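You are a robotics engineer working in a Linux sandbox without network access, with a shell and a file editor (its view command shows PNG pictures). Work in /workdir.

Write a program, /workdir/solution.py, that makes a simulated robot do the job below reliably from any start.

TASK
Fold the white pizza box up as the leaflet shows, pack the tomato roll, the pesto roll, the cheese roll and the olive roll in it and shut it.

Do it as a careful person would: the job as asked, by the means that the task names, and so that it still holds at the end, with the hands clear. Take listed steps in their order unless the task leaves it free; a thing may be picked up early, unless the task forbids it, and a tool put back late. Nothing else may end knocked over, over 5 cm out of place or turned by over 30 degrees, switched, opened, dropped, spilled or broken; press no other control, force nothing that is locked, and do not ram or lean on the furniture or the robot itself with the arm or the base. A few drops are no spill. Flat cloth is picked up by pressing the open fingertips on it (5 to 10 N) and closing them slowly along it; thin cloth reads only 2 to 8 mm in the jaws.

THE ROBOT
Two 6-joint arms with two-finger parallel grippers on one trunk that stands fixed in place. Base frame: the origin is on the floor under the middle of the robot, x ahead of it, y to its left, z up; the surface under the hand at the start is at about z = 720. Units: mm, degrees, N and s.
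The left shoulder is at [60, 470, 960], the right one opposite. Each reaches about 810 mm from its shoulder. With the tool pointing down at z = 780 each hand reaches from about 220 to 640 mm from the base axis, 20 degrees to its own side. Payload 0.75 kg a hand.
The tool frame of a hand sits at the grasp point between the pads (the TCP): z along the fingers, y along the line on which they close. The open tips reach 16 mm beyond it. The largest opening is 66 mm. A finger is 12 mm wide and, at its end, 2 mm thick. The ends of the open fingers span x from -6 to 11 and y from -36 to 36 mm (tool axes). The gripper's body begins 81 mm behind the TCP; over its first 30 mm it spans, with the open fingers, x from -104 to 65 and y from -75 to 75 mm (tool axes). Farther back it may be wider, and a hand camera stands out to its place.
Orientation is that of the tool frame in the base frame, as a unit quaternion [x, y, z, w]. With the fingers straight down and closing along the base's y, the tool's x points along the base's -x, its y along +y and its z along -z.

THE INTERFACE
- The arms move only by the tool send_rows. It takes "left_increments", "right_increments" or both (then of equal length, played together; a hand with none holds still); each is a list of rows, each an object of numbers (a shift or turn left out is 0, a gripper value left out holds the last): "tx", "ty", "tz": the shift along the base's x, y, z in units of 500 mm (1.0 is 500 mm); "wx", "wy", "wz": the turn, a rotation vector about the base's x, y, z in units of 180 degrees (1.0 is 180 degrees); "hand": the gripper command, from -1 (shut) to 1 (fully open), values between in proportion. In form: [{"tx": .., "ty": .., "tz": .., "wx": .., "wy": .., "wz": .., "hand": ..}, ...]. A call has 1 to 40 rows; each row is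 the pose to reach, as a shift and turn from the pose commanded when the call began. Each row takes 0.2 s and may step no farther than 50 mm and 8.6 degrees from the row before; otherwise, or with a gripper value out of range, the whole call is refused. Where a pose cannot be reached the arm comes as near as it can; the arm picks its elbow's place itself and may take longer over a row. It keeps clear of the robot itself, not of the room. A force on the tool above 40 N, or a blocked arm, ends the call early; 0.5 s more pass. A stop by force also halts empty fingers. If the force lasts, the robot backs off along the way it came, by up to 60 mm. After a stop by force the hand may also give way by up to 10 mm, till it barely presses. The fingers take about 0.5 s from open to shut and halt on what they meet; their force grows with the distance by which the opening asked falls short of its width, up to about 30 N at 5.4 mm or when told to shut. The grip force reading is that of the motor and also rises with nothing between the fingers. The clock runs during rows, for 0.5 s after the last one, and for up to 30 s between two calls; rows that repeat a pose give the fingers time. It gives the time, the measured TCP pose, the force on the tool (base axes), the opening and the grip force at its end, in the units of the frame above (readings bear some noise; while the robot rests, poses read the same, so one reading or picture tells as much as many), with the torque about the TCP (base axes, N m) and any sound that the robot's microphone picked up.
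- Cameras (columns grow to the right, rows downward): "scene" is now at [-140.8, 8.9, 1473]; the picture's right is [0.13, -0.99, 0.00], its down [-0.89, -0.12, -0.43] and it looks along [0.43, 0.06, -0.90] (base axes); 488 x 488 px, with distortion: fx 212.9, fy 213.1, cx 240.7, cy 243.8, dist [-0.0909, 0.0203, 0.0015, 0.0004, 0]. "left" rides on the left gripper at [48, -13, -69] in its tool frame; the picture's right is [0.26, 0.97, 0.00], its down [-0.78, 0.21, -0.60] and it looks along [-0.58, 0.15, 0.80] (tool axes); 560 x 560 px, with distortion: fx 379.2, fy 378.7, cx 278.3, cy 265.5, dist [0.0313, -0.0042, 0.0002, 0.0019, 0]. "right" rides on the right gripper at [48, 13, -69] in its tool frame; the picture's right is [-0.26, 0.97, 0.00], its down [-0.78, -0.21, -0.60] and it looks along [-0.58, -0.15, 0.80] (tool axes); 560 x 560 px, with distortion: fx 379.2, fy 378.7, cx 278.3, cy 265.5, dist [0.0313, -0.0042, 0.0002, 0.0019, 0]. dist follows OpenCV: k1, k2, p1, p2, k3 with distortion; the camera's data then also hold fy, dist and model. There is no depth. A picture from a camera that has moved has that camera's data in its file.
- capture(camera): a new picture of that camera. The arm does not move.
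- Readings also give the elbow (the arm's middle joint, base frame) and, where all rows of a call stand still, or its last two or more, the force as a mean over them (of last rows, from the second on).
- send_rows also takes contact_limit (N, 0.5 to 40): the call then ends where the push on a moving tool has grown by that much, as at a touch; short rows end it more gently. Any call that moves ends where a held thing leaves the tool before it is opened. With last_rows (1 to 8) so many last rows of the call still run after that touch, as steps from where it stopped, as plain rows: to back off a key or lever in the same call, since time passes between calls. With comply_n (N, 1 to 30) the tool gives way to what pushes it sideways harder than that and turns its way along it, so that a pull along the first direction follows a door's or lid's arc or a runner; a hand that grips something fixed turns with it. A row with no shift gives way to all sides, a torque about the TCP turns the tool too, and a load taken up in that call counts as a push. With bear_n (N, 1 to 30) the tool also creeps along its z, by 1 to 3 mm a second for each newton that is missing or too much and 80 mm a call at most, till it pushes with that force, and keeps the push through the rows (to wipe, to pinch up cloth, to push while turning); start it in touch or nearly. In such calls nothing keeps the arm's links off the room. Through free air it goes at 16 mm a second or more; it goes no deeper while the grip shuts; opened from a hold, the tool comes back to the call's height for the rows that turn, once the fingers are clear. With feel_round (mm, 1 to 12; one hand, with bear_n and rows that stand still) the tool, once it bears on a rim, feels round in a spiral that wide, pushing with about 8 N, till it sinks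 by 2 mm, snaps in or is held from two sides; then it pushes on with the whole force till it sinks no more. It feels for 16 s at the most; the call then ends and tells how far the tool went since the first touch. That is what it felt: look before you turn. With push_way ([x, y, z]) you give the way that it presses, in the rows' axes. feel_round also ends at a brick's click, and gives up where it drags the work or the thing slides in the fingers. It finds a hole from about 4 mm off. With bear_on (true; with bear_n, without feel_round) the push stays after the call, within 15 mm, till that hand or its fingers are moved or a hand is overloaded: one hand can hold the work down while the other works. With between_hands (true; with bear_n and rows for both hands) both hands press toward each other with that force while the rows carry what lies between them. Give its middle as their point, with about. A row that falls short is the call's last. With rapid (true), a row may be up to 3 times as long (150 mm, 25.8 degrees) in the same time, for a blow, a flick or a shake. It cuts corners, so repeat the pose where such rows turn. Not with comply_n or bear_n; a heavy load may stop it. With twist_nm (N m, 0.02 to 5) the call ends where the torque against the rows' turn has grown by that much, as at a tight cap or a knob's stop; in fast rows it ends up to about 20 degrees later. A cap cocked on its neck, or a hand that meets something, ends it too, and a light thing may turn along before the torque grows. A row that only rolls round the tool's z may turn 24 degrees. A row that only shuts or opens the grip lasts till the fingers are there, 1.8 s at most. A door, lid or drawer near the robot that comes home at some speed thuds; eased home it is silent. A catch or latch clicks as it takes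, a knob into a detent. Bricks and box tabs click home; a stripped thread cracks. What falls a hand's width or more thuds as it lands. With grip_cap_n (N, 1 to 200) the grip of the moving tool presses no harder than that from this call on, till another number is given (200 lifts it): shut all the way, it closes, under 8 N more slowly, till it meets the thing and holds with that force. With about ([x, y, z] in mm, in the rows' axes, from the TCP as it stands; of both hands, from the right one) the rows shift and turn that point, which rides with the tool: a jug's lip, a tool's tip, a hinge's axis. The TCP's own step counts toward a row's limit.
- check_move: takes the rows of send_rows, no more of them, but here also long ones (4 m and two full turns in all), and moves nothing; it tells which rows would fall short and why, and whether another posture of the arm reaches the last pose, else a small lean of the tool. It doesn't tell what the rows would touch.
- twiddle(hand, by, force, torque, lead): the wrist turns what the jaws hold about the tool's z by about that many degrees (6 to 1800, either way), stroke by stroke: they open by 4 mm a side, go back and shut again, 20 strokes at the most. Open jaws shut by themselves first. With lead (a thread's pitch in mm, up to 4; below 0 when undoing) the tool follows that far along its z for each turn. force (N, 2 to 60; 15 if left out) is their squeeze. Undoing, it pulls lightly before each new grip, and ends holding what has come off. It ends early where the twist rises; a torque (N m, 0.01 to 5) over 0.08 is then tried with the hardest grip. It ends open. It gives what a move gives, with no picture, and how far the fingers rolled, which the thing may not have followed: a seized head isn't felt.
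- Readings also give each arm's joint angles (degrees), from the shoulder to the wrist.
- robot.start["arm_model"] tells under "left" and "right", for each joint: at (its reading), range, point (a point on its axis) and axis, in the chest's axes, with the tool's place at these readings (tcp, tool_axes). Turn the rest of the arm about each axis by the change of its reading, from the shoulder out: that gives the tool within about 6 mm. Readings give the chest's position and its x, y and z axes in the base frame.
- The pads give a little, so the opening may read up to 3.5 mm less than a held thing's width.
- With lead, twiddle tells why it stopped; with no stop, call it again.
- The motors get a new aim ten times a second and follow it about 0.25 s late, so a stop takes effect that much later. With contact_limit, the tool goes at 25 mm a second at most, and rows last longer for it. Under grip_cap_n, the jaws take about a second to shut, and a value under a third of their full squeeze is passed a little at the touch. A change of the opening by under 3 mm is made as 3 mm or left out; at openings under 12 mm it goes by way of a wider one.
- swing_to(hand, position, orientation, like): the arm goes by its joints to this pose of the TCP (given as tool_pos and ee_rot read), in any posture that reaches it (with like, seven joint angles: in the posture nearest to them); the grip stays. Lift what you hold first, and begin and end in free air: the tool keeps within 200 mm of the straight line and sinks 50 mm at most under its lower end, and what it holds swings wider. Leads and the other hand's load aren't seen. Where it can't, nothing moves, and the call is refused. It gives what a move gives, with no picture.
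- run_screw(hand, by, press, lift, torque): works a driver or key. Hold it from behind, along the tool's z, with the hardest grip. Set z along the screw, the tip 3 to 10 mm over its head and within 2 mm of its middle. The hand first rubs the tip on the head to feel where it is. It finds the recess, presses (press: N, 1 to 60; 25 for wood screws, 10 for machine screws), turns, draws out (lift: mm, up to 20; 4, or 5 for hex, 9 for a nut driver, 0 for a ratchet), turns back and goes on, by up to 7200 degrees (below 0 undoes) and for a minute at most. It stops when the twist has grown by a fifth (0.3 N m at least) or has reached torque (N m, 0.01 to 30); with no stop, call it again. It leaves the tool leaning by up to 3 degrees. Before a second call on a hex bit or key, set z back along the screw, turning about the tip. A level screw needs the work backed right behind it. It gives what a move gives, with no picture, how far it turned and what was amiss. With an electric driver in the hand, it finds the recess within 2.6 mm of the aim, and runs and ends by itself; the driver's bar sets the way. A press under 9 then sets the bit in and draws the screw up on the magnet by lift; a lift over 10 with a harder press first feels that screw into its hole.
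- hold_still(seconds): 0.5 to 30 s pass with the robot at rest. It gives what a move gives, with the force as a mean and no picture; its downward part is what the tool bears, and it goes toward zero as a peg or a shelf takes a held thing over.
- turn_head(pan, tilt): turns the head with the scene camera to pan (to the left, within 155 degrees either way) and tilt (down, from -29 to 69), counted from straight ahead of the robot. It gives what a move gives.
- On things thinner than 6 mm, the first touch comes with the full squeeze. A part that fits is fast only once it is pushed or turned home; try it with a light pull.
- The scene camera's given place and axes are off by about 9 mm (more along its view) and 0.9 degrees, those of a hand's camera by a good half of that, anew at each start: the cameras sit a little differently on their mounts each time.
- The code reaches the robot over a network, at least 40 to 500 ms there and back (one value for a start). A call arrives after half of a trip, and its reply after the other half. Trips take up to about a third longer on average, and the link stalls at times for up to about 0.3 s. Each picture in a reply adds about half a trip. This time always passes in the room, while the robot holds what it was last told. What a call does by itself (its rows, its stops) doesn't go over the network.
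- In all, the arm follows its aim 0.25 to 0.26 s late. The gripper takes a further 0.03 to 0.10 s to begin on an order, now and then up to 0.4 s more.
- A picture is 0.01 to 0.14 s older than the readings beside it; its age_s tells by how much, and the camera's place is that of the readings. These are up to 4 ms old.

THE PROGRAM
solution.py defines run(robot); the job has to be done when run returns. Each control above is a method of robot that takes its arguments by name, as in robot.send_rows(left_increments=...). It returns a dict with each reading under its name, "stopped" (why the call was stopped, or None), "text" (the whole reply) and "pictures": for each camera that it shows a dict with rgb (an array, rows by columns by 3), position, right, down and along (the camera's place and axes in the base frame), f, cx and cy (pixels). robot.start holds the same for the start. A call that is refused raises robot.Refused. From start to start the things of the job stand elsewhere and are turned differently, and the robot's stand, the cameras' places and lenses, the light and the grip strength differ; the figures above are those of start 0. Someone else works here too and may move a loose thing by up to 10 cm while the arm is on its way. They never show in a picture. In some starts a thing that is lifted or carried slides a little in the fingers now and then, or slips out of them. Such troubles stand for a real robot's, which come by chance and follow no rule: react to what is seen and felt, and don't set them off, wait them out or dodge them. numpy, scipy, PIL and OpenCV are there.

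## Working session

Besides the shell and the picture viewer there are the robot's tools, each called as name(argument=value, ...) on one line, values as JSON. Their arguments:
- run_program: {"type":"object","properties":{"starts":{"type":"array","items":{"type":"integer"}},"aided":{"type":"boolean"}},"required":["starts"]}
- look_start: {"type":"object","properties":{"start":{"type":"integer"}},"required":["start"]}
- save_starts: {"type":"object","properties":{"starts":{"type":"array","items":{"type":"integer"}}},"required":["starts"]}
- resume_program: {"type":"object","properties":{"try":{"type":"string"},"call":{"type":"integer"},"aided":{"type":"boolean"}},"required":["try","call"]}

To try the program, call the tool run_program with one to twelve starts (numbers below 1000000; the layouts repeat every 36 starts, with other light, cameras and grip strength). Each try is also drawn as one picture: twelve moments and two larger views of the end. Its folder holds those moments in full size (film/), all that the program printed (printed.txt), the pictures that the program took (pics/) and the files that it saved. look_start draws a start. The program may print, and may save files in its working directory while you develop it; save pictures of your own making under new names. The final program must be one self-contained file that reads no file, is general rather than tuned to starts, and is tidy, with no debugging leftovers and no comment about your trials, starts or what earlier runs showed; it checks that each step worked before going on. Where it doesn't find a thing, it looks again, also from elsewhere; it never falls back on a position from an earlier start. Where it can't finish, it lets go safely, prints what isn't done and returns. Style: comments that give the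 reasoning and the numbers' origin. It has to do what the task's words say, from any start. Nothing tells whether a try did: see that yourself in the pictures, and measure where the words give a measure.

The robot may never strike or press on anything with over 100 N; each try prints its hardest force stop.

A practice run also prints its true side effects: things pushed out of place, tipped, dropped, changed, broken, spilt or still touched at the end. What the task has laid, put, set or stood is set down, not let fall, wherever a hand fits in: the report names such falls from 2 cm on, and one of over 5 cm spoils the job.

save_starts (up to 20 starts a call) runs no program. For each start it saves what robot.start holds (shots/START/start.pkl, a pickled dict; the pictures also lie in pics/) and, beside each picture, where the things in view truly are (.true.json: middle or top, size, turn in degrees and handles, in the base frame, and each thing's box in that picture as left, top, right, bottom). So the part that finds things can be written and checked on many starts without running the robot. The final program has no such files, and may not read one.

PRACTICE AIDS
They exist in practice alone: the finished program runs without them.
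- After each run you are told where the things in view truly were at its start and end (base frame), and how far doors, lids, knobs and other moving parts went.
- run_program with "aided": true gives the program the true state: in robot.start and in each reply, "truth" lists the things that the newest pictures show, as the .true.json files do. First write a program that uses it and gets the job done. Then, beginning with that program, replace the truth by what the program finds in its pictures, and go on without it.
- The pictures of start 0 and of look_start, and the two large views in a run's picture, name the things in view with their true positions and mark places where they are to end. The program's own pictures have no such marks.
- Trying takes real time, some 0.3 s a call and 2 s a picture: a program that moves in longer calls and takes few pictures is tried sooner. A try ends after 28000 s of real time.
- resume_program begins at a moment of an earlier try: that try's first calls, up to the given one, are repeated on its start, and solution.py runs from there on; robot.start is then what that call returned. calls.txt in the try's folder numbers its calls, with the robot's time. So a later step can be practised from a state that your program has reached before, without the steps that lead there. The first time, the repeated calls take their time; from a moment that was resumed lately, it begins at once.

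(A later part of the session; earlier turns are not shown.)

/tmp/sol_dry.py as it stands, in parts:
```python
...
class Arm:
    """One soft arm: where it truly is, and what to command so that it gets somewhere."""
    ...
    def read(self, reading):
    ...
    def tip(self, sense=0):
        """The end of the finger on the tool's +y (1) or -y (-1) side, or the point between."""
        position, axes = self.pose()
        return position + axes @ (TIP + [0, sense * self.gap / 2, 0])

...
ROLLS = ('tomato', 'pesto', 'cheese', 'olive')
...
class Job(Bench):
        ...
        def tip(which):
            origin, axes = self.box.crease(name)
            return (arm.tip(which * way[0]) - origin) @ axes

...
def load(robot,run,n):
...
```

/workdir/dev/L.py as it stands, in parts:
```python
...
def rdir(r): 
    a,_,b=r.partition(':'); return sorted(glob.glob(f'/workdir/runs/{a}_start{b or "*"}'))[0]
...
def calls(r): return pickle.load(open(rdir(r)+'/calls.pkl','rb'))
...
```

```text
truly, at the start (base frame, mm): white pizza box middle [503.0, 340.0, 721.0], turned 16.0 degrees; tomato roll middle [401.0, -73.0, 742.0], turned 148.0 degrees; white pizza box inside top [502.0, 342.0, 723.0], turned 16.0 degrees; pesto roll middle [477.0, -121.0, 742.0], turned -132.0 degrees; cheese roll middle [452.0, 9.0, 742.0], turned -52.0 degrees; olive roll middle [528.0, -40.0, 742.0], turned 28.0 degrees; serving board middle [464.0, -56.0, 726.0], turned 148.0 degrees; white pizza box left side middle [383.0, 305.0, 721.0], turned to 0.0 degrees (shut 90.0, open 0.0); white pizza box left back ear middle [350.0, 420.0, 721.0], turned to 0.0 degrees (shut 90.0, open 0.0); white pizza box left front ear middle [417.0, 190.0, 721.0], turned to -0.0 degrees (shut 90.0, open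 0.0); white pizza box back wall middle [469.0, 455.0, 721.0], turned to -0.0 degrees (shut 90.0, open 0.0); white pizza box front wall middle [536.0, 225.0, 721.0], turned to -0.0 degrees (shut 90.0, open 0.0); white pizza box wall top middle [545.0, 198.0, 721.0], turned to -0.0 degrees (shut 90.0, open 0.0); white pizza box left lid wing middle [326.0, 536.0, 721.0], turned to 0.0 degrees (shut 90.0, open 0.0); white pizza box inner wall middle [552.0, 170.0, 721.0], turned to -0.0 degrees (shut 90.0, open 0.0); white pizza box lid middle [437.0, 565.0, 721.0], turned to 0.0 degrees (shut 90.0, open 0.0)
truly, at the end (base frame, mm): white pizza box middle [419.0, 226.0, 721.0], turned 0.0 degrees; white pizza box back wall middle [419.0, 321.0, 747.0], turned to 87.6 degrees (shut 90.0, open 0.0); white pizza box lid middle [419.0, 233.0, 769.0], turned to 94.5 degrees (shut 90.0, open 0.0); white pizza box left lid wing middle [324.0, 230.0, 749.0], turned to 88.0 degrees (shut 90.0, open 0.0); white pizza box left side middle [320.0, 226.0, 747.0], turned to 89.6 degrees (shut 90.0, open 0.0); white pizza box right lid wing middle [514.0, 231.0, 749.0], turned to 88.0 degrees (shut 90.0, open 0.0); white pizza box right side middle [518.0, 226.0, 747.0], turned to 89.6 degrees (shut 90.0, open 0.0); white pizza box wall top middle [419.0, 135.0, 773.0], turned to 88.6 degrees (shut 90.0, open 0.0); white pizza box left front ear middle [350.0, 135.0, 747.0], turned to 89.6 degrees (shut 90.0, open 0.0); white pizza box lid flap middle [419.0, 143.0, 745.0], turned to 85.3 degrees (shut 90.0, open 0.0); white pizza box front wall middle [419.0, 132.0, 747.0], turned to 89.4 degrees (shut 90.0, open 0.0)
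truly, parts that move: white pizza box left side turns from 90 (shut) to 0 (open) degrees: 0 at the start, 0 to 140.9 on the way, 89.6 at the end; white pizza box left back ear turns from 90 (shut) to 0 (open) degrees: 0 at the start, -8.9 to 157.9 on the way, 89.5 at the end; white pizza box left front ear turns from 90 (shut) to 0 (open) degrees: -0 at the start, -9.2 to 154.3 on the way, 89.6 at the end; white pizza box back wall turns from 90 (shut) to 0 (open) degrees: -0 at the start, -0.6 to 90.5 on the way, 87.6 at the end; white pizza box front wall turns from 90 (shut) to 0 (open) degrees: -0 at the start, -3.1 to 91.2 on the way, 89.4 at the end; white pizza box wall top turns from 90 (shut) to 0 (open) degrees: -0 at the start, -0.2 to 97.2 on the way, 88.6 at the end; white pizza box left lid wing turns from 90 (shut) to 0 (open) degrees: 0 at the start, 0 to 152.1 on the way, 88 at the end; white pizza box inner wall turns from 90 (shut) to 0 (open) degrees: -0 at the start, -0 to 109.5 on the way, 90.6 at the end
;
== turn_in_ears ck275 t559 [402.0, 256.0] y2 FS88 FFE88 FBE87 NS82 NFE88 NBE88
 nip(F34 max26) 291lookl [ 2 -4 -1] IW6/9; nip(F34 max40) 307lookl [ 2 -4 -1] IW14/17; carry_by_side(F28) 317lookl [ 0 -5  0]; 332cal [-0.9 -0.2 -0.1  0.6  2.   0.5] [390.5  77.7   0. ];
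== start_inner_wall ck332 t661 [390.0, 81.0] y0 IW17 FS86 FFE88 NS82 NFE88
  ! 353 ['roll_front', 'trace'] stopped in row 6 (right hand): the held thing left the tool; []
  ! 354 ['roll_front', 'trace'] stopped in row 9 (right hand): the held thing left the tool; []
  ! 356 ['lock_front', 'roll_front'] stopped in row 3 (right hand): the held thing left the tool; []
 roll_front(F27)  ! 368 ['lock_front', 'seat_front']  ['heard: click, click']
 seat_front(F33) 386lookl [ 0 -2 -1];
== lock_front ck386 t765 [390.0, 81.0] y1 FW89 WT89 IW90 FS90 FFE90 FBE87 NS89 NFE90 NBE88
  ! 397 ['fold', 'nip'] stopped in row 17 (left hand): the force on the tool passed  []
 nip(F34 max12) 402lookl [ 0 -2  0] LF12/nan; 409lookl [ 0 -3  0]; lift_lid(F30 max0) 419lookl [ 1 -3 -1] BW35/36 L-1/nan LF12/nan;
== raise_back ck419 t839 [424.0, 41.0] y1 FW90 WT89 IW91 BW36 FS90 FFE90 FBE90 NS89 NFE90 NBE90
 422lookl [ 2 -3  0]; bend(F26 max151) 434lookl [ 1 -1 -1] FWG87/nan BW35/nan; 437lookl [ 1 -3  0]; bend(F29 max152) 448lookl [-1 -2  0] NWG90/nan BW33/33; 451lookl [ 0 -4 -1]; 453lookl [ 0 -1 -1] LF-1/-0 BW33/nan; bend(F28 max129) 464lookl [-3 -1  0] LF79/76;
== fold_lid_flaps ck468 t972 [421.0, 16.0] y1 L-1 LF76 FWG88 NWG88
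 470lookr [-2 -6 -1]; 475board [ 398. -310.  -33.] [405.0, -299.0]; move_roll(F30) 491lookr [-1 -4 -1]; 496board [ 405. -297.  -33.] [405.0, -299.0]; move_roll(F29) 512lookr [-2 -5  0]; 517board [ 397. -311.  -33.] [405.0, -299.0]; move_roll(F31) 533lookr [-1 -4  0]; 538board [ 410. -292.  -33.] [405.0, -299.0]; 545lookr [-2 -4  0]; 550board [ 405. -300.  -33.] [405.0, -299.0]; move_roll(F27) 566lookr [-1 -4  0];
== pack ck567 t1132 [420.0, 16.0] y0 FW89 WT88 IW91 BW33 LF76 FS90 FFE90 NS89 NFE90 NBE90
 569lookl [-1 -3  0] BW34/33 L-3/-1 LF78/nan; close_lid(F20) 612lookl [ 3 -3  0] L94/92 BW87/nan LF90/88;
== shut ck612 t1231 [420.0, 12.0] y0 FW89 WT89 IW91 L92 LF88 FFE90 NS90 NWG88 NFE90 NBE89
 drag_box(F25) 623lookl [3 0 0]; 626board [ 400. -308.  -33.] [405.0, -299.0]; drag_board(F38) 640board [472. -47. -32.] [475.0, -39.0];
== put_board_back ck640 t1284 [419.0, 226.0] y0 FW89 WT89 IW91 BW88 LF85 FFE90 FBE90 NFE90 NBE90
END [419.0, 226.0] y0 WT89 BW88 L94 FS90 FWG88 FBE90 NS90 NWG88 NFE90 NBE90

start 93: the program ran to its end; ended at 1212 s after 622 calls; force stops 1, the hardest at 40 N; side effects: none; picture: runs/104_start93/film.png
truly, at the start (base frame, mm): white pizza box middle [533.0, 305.0, 721.0], turned -2.0 degrees; tomato roll middle [514.0, 36.0, 742.0], turned 7.0 degrees; white pizza box inside top [533.0, 307.0, 723.0], turned -2.0 degrees; pesto roll middle [425.0, 25.0, 742.0], turned 87.0 degrees; cheese roll middle [525.0, -59.0, 742.0], turned 167.0 degrees; olive roll middle [436.0, -70.0, 742.0], turned -113.0 degrees; white pizza box left side middle [409.0, 309.0, 721.0], turned to 0.0 degrees (shut 90.0, open 0.0); white pizza box left front ear middle [405.0, 189.0, 721.0], turned to -0.0 degrees (shut 90.0, open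 0.0); white pizza box left back ear middle [412.0, 428.0, 721.0], turned to 0.0 degrees (shut 90.0, open 0.0); white pizza box front wall middle [530.0, 185.0, 721.0], turned to -0.0 degrees (shut 90.0, open 0.0); white pizza box back wall middle [537.0, 425.0, 721.0], turned to -0.0 degrees (shut 90.0, open 0.0); white pizza box wall top middle [529.0, 156.0, 721.0], turned to -0.0 degrees (shut 90.0, open 0.0); white pizza box inner wall middle [528.0, 128.0, 721.0], turned to -0.0 degrees (shut 90.0, open 0.0); white pizza box left lid wing middle [426.0, 546.0, 721.0], turned to 0.0 degrees (shut 90.0, open 0.0); white pizza box lid middle [540.0, 539.0, 721.0], turned to 0.0 degrees (shut 90.0, open 0.0); white pizza box right side middle [658.0, 301.0, 721.0], turned to 0.0 degrees (shut 90.0, open 0.0)
truly, at the end (base frame, mm): white pizza box left back ear middle [368.0, 335.0, 747.0], turned to 89.5 degrees (shut 90.0, open 0.0); white pizza box back wall middle [439.0, 339.0, 747.0], turned to 87.6 degrees (shut 90.0, open 0.0); white pizza box lid middle [439.0, 251.0, 769.0], turned to 94.5 degrees (shut 90.0, open 0.0); white pizza box left lid wing middle [343.0, 249.0, 749.0], turned to 88.0 degrees (shut 90.0, open 0.0); white pizza box left side middle [339.0, 244.0, 747.0], turned to 89.8 degrees (shut 90.0, open 0.0); white pizza box right lid wing middle [534.0, 248.0, 749.0], turned to 88.0 degrees (shut 90.0, open 0.0); white pizza box right side middle [538.0, 243.0, 747.0], turned to 89.8 degrees (shut 90.0, open 0.0); white pizza box wall top middle [438.0, 153.0, 773.0], turned to 89.5 degrees (shut 90.0, open 0.0); white pizza box lid flap middle [438.0, 161.0, 745.0], turned to 85.3 degrees (shut 90.0, open 0.0); white pizza box inner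 wall middle [438.0, 157.0, 747.0], turned to 89.7 degrees (shut 90.0, open 0.0); white pizza box front wall middle [438.0, 150.0, 747.0], turned to 89.4 degrees (shut 90.0, open 0.0)
truly, parts that move: white pizza box left side turns from 90 (shut) to 0 (open) degrees: 0 at the start, 0 to 148.5 on the way, 89.8 at the end; white pizza box left front ear turns from 90 (shut) to 0 (open) degrees: -0 at the start, -29.7 to 154.8 on the way, 89.6 at the end; white pizza box left back ear turns from 90 (shut) to 0 (open) degrees: 0 at the start, -30.3 to 157.7 on the way, 89.5 at the end; white pizza box front wall turns from 90 (shut) to 0 (open) degrees: -0 at the start, -1.7 to 90.5 on the way, 89.4 at the end; white pizza box back wall turns from 90 (shut) to 0 (open) degrees: -0 at the start, -0.6 to 90.5 on the way, 87.6 at the end; white pizza box wall top turns from 90 (shut) to 0 (open) degrees: -0 at the start, -0.2 to 97.7 on the way, 89.5 at the end; white pizza box inner wall turns from 90 (shut) to 0 (open) degrees: -0 at the start, -0.1 to 109.1 on the way, 89.7 at the end; white pizza box left lid wing turns from 90 (shut) to 0 (open) degrees: 0 at the start, 0 to 151.1 on the way, 88 at the end
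188lookl [-6  2  0]; bend(F19 max155) 206lookl [-5  2  0] NFE88/87; bend(F20 max158) 218lookl [-6  3  0] NBE88/88; bend(F17 max150) 237lookl [-6  2  0] FFE88/88; bend(F21 max156) 249lookl [-7  3  0] FBE89/88;
== turn_in_ears ck251 t507 [412.0, 250.0] y1 FS88 FFE88 FBE88 NS87 NFE87 NBE88
 nip(F35 max28) 267lookl [-7  2 -1] IW7/9; nip(F34 max40) 283lookl [-6  2  0] IW14/17; carry_by_side(F28) 293lookl [-5  1  0]; 308cal [ 0.4  0.1 -0.  -0.5  0.9 -0.3] [405.4  76.6   0.3];
== start_inner_wall ck308 t602 [410.0, 76.0] y0 IW17 FS85 FFE88 FBE88 NS87 NFE87
  ! 330 ['lock_front', 'roll_front'] stopped in row 3 (right hand): the held thing left the tool; []
  ! 331 ['lock_front', 'roll_front'] stopped in row 1 (right hand): the held thing left the tool; []
 roll_front(F31)  ! 343 ['lock_front', 'seat_front']  ['heard: click, click']
 seat_front(F32) 361lookl [-5  3 -1];
== lock_front ck361 t701 [408.0, 75.0] y0 FW89 WT90 IW89 FS90 FFE90 FBE88 NS90 NFE90 NBE88
 nip(F33 max33) 377lookl [-6  3  0] LF13/nan; 384lookl [-6  3  0]; lift_lid(F25 max0) 394lookl [-5  3  0] BW36/35 L-2/nan LF12/nan;
== raise_back ck394 t772 [424.0, 40.0] y2 FW90 WT90 IW90 BW35 FS90 FFE90 FBE90 NS90 NFE90 NBE90
 397lookl [-4  3  0]; bend(F23 max150) 412lookl [-5  3  0] FWG84/nan BW35/nan; 415lookl [-5  2  0]; bend(F27 max151) 426lookl [-8  3  0] NWG89/nan BW34/34; 429lookl [-7  2  0]; 431lookl [-6  4  0] LF5/6 BW34/nan; bend(F26 max129) 442lookl [-8  5  0] LF78/75;
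== fold_lid_flaps ck446 t904 [433.0, 13.0] y0 L-1 LF75 FWG87 NWG88
 448lookr [-5  0  1]; 453board [ 424. -279.    9.] [428.0, -282.0]; move_roll(F29) 469lookr [-6  0  1]; 472board [ 425. -275.    8.] [428.0, -282.0]; move_roll(F28) 488lookr [-5  1  1]; 493board [ 423. -277.    8.] [428.0, -282.0]; move_roll(F27) 509lookr [-6  0  1]; 514board [ 427. -285.    8.] [428.0, -282.0]; move_roll(F25) 530lookr [-5  1  1];
== pack ck531 t1038 [433.0, 13.0] y0 FW89 WT89 IW90 BW33 LF75 FS90 FFE90 NS90 NFE90 NBE90
 534lookl [-7  1  0] BW32/33 L1/nan LF76/nan; close_lid(F20) 577lookl [-3 12  0] L86/93 BW97/nan LF45/87;
== shut ck577 t1135 [434.0, 11.0] y0 FW89 WT90 IW90 L93 LF87 FFE90 NS90 NWG88 NFE90 NBE90
 drag_box(F26) 588lookl [-6  1 -1]; drag_box(F26) 599lookl [-6  0 -1]; 606board [ 425. -284.    8.] [428.0, -282.0]; drag_board(F33) 620board [477.   8.   8.] [483.0, -3.0];
== put_board_back ck620 t1207 [439.0, 244.0] y0 FW89 WT90 IW90 BW88 L94 LF85 FFE90 NFE90 NBE90
END [439.0, 244.0] y0 WT90 BW88 L94 FS90 FWG88 FBE90 NS90 NWG88 NFE90 NBE90
```

```bash
cd /workdir; head -c 1200 runs/104_start88/printed.txt; echo; python3 - <<'EOF'
exec(open('/workdir/dev/L.py').read())
run='104:88'
CK={int(f.split('_')[-1][:-4]):f for f in glob.glob(rdir(run)+'/ck_*.pkl')}
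def ck(n): return pickle.load(open(CK[max([k for k in CK if k<=n] or [min(CK)])],'rb'))
for n,k,f,stack,r,T in calls(run):
    if k!='capture' and ('drag_board' in stack and n<100 or 549<n<585):
        arm=Arm.__new__(Arm); arm.side='right'; arm.errors=ck(n)['right']['errors']; arm.read(r)
        print(n,[x for x in stack if x not in('send','play','go')][-1],arm.tip().round(),np.round(r['right_contact_force']),'g',arm.gap,r['right_grasp_force'],*[k[0]+str([int(x) for x in T[k+' roll'][1]]) for k in ROLLS if k+' roll' in T])
EOF
```

```text
 survey_box survey_board 20cal [ 0.1  0.3  0.  -4.8  0.1  1.4] [419.5 201.7  13.8]; 35cal [ 0.4  0.1 -0.4 -0.  -1.7  1.4] [415.1 194.   13.3]; edge 238.0;
== get_ready ck37 t67 [413.0, 190.0] y13 
 39board [ 470. -209.  -44.] [452.0, -218.0]; 41board [ 468. -211.  -45.] [452.0, -218.0]; drag_board(F29) 55board [ 403. -295.  -43.] [386.0, -304.0];
== make_room ck56 t94 [413.0, 190.0] y13 
 58lookl [2 6 0]; drag_box(F19) 69lookl [2 6 0];  ! 80 ['fold', 'nip'] stopped in row 16 (left hand): the force on the tool passed  []
 nip(F29 max9) 85lookl [2 7 0] FS8/9;  ! 96 ['fold', 'nip'] stopped in row 14 (left hand): the force on the tool passed  []
 nip(F30 max14) 101lookl [1 8 0] FS9/9; drag_box(F17) 112lookl [2 5 0]; nip(F29 max42) 128lookl [ 1  7 -1] FS19/19; sweep(F24 max148) 144lookl [2 6 0] FS88/88 FFE-12/-13 FBE-13/-13; carry_by_side(F24) 156lookl [2 6 0];  ! 167 ['fold', 'nip'] stopped in row 17 (left hand): the force on the tool passed  []
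 nip(F26 max11) 172lookl [1 6 0] NS11/11; carry_by_side(F25) 182lookl [ 1  6 -1]; sweep(F36 max150) 198lookl [2 7 0] NS86/89 NFE-9/-18 NBE-16/-18;
== raise_sides ck200 t387 [430.0, 216.0] y-1 FS86 FBE-13 NS89 NFE-18 NBE-18
 carry_by_side(F22) 2
42 travel [ 452. -233.  812.] [-15.  -8.   3.] g 66.1 0.2 t[386, -220, 742] p[450, -283, 742] c[453, -152, 742] o[517, -215, 742]
43 drag_board [ 468. -223.  797.] [-17.  -9.   2.] g 66.1 0.0 t[386, -220, 742] p[450, -283, 742] c[453, -152, 742] o[517, -215, 742]
45 drag_board [ 460. -229.  762.] [3. 4. 5.] g 66.1 0.1 t[386, -220, 742] p[450, -283, 742] c[453, -152, 742] o[517, -215, 742]
47 grip [ 459. -230.  760.] [-4. -2.  3.] g 0.0 26.0 t[386, -220, 742] p[450, -283, 742] c[453, -152, 742] o[517, -215, 742]
48 feel_down [ 454. -233.  743.] [3. 3. 5.] g 0.0 25.5 t[386, -220, 742] p[450, -283, 742] c[453, -152, 742] o[517, -215, 742]
49 touch_down [ 453. -233.  739.] [4. 3. 6.] g 0.0 26.0 t[386, -220, 742] p[450, -283, 742] c[453, -152, 742] o[517, -215, 742]
50 touch_down [ 451. -235.  732.] [ 5.  3. 12.] g 0.0 26.3 t[386, -220, 742] p[450, -283, 742] c[453, -152, 742] o[517, -215, 742]
51 touch_down [ 451. -235.  732.] [ 8.  4. 17.] g 0.0 25.6 t[386, -220, 742] p[450, -283, 742] c[453, -152, 742] o[517, -215, 742]
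52 drag [ 386. -321.  732.] [20. 17. 13.] g 0.0 25.7 t[321, -307, 742] p[386, -369, 742] c[387, -237, 742] o[452, -299, 742]
53 rise [ 386. -321.  802.] [ -2.  -1. -10.] g 0.0 25.6 t[320, -307, 742] p[386, -369, 742] c[386, -238, 742] o[452, -300, 742]
550 travel [ 387. -221.  801.] [-10.  -9.   4.] g 65.5 0.0 t[461, 57, 733] p[380, 55, 733] c[386, -225, 740] o[452, -300, 742]
552 move_roll [ 388. -220.  761.] [4. 2. 6.] g 65.5 0.1 t[461, 57, 733] p[380, 55, 733] c[386, -225, 740] o[452, -300, 742]
554 move_roll [ 386. -222.  759.] [10.  8. -5.] g 65.5 0.1 t[461, 57, 733] p[380, 55, 733] c[386, -225, 740] o[452, -300, 742]
555 feel_down [ 387. -222.  743.] [3. 3. 6.] g 65.5 0.1 t[461, 57, 733] p[380, 55, 733] c[386, -225, 740] o[452, -300, 742]
556 move_roll [ 385. -224.  735.] [-6. -3.  7.] g 65.5 0.0 t[461, 57, 733] p[380, 55, 733] c[386, -225, 740] o[452, -300, 742]
557 grip [ 387. -224.  735.] [-3. -2.  6.] g 45.9 2.2 t[461, 57, 733] p[380, 55, 733] c[384, -223, 740] o[452, -300, 742]
558 move_roll [ 389. -221.  791.] [ -3.  -1. -11.] g 45.9 2.9 t[461, 57, 733] p[380, 55, 733] c[387, -220, 797] o[452, -300, 742]
559 move_roll [459. -16. 791.] [-20. -22.   1.] g 45.9 2.2 t[461, 57, 733] p[380, 55, 733] c[457, -16, 798] o[452, -300, 742]
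560 move_roll [458. -16. 740.] [6. 5. 5.] g 45.9 2.3 t[461, 57, 733] p[380, 55, 733] c[456, -16, 746] o[452, -300, 742]
561 move_roll [459. -14. 728.] [-20. -22.   5.] g 45.9 2.4 t[461, 57, 733] p[380, 55, 733] c[457, -14, 734] o[452, -300, 742]
562 grip [459. -14. 728.] [3. 3. 2.] g 61.9 0.0 t[461, 57, 733] p[380, 55, 733] c[456, -14, 731] o[452, -300, 742]
563 rise [459. -12. 799.] [-2. -3. -8.] g 61.9 0.0 t[461, 57, 733] p[380, 55, 733] c[456, -14, 731] o[452, -300, 742]
564 travel [311. -63. 914.] [14. 20. -1.] g 65.8 0.1 t[461, 57, 733] p[380, 55, 733] c[456, -14, 731] o[452, -300, 742]
567 travel [ 268. -320.  923.] [12. 10.  1.] g 65.8 0.1 t[461, 57, 733] p[380, 55, 733] c[456, -14, 731] o[452, -300, 742]
569 travel [ 455. -296.  800.] [-14.  -6.   3.] g 65.8 0.0 t[461, 57, 733] p[380, 55, 733] c[456, -14, 731] o[452, -300, 742]
571 move_roll [ 454. -295.  760.] [4. 1. 6.] g 65.8 0.0 t[461, 57, 733] p[380, 55, 733] c[456, -14, 731] o[452, -300, 742]
573 move_roll [ 454. -294.  759.] [4. 1. 6.] g 65.8 0.0 t[461, 57, 733] p[380, 55, 733] c[456, -14, 731] o[452, -300, 742]
574 feel_down [ 454. -294.  742.] [4. 1. 6.] g 65.8 0.1 t[461, 57, 733] p[380, 55, 733] c[456, -14, 731] o[452, -300, 742]
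575 move_roll [ 452. -295.  734.] [-3. -2.  6.] g 65.8 0.1 t[461, 57, 733] p[380, 55, 733] c[456, -14, 731] o[452, -300, 742]
576 grip [ 453. -294.  732.] [2. 1. 5.] g 41.4 8.4 t[461, 57, 733] p[380, 55, 733] c[456, -14, 731] o[451, -296, 742]
577 move_roll [ 455. -292.  789.] [ -2.  -1. -10.] g 42.8 4.3 t[461, 57, 733] p[380, 55, 733] c[456, -14, 731] o[453, -295, 799]
578 move_roll [379. -17. 789.] [-16. -23.   2.] g 42.8 4.8 t[461, 57, 733] p[380, 55, 733] c[456, -14, 731] o[378, -18, 799]
579 move_roll [379. -16. 738.] [1. 0. 4.] g 42.8 4.5 t[461, 57, 733] p[380, 55, 733] c[456, -14, 731] o[377, -17, 749]
580 move_roll [378. -16. 726.] [-15. -21.   6.] g 42.8 4.6 t[461, 57, 733] p[380, 55, 733] c[456, -14, 731] o[377, -17, 737]
581 grip [378. -16. 726.] [-4. -6. -0.] g 61.9 0.1 t[461, 57, 733] p[380, 55, 733] c[456, -14, 731] o[377, -17, 733]
582 rise [377. -15. 797.] [-2. -3. -8.] g 61.9 0.1 t[461, 57, 733] p[380, 55, 733] c[456, -14, 731] o[377, -17, 733]
583 travel [310. -65. 912.] [14. 19. -1.] g 65.8 0.1 t[461, 57, 733] p[380, 55, 733] c[456, -14, 731] o[377, -17, 733]
```

```bash
cd /workdir && ls && wc -l src/*.py && cat dev/L.py && cat dev/mk
```

```text
__pycache__
dev
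pics
runs
shots
solution.py
src
start0
tab.py
v
  471 src/a_arm.py
  354 src/b_see.py
   60 src/c_food.py
  400 src/d_bench.py
  570 src/e_job.py
 1855 total
import glob,pickle,sys,os
for _f in sorted(glob.glob('/workdir/src/*.py')): exec(compile(open(_f).read(),_f,'exec'))
np.set_printoptions(precision=1,suppress=True,linewidth=200)
TRUE={'near side':'left side','far side':'right side','near front ear':'left front ear','far front ear':'right front ear','near back ear':'left back ear','far back ear':'right back ear','near wing':'left lid wing','far wing':'right lid wing'}
def rdir(r): 
    a,_,b=r.partition(':'); return sorted(glob.glob(f'/workdir/runs/{a}_start{b or "*"}'))[0]
def views(r):
    V=pickle.load(open(rdir(r)+'/views.pkl','rb'))
    for d in V:
        if d['pic']['rgb'].ndim<3: d['pic']['rgb']=cv2.imdecode(d['pic']['rgb'],1)[...,::-1]
    return V
def calls(r): return pickle.load(open(rdir(r)+'/calls.pkl','rb'))
class A: pass
def view_of(d):
    a=A(); a.side,a.q,a.errors=d['side'],d['q'],d['errors']; return View(d['pic'],a)
def draw(v,box=None,size=420,tag='',found=None):
    im=v.rgb[...,::-1].astype(np.uint8).copy()
    if box is not None:
        for p in v.pixels(v.box_edges(box)[0]):
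            if abs(p).max()<2000: cv2.circle(im,tuple(p.round().astype(int).tolist()),1,(0,0,255),-1)
    if found is not None:
        for p in found: cv2.circle(im,tuple(p.round().astype(int).tolist()),2,(0,200,0),-1)
    im=cv2.resize(im,(size,size),interpolation=cv2.INTER_AREA); cv2.putText(im,str(tag),(3,20),0,.6,(0,255,0),2); return im
def grid(ims,w=4):
    ims=list(ims); w=min(w,len(ims))
    while len(ims)%w: ims.append(ims[0]*0)
    cv2.imwrite('/workdir/v/a.png',np.vstack([np.hstack(ims[i:i+w]) for i in range(0,len(ims),w)]))
#!/bin/bash
# mk [last step|-] [run call] : dev build ; mk final
cd /workdir
if [ "$1" = final ]; then cat src/*.py > solution.py; python3 -m py_compile solution.py; exit; fi
cat src/*.py dev/rig.py > solution.py
[ -n "$X" ] && cat dev/$X.py >> solution.py
[ -z "$1" -o "$1" = - ] && echo "LAST=None" >> solution.py || echo "LAST='$1'" >> solution.py
[ -z "$2" ] && echo "RESUME=None" >> solution.py || echo "RESUME=('$2',$3)" >> solution.py
python3 -m py_compile solution.py
```

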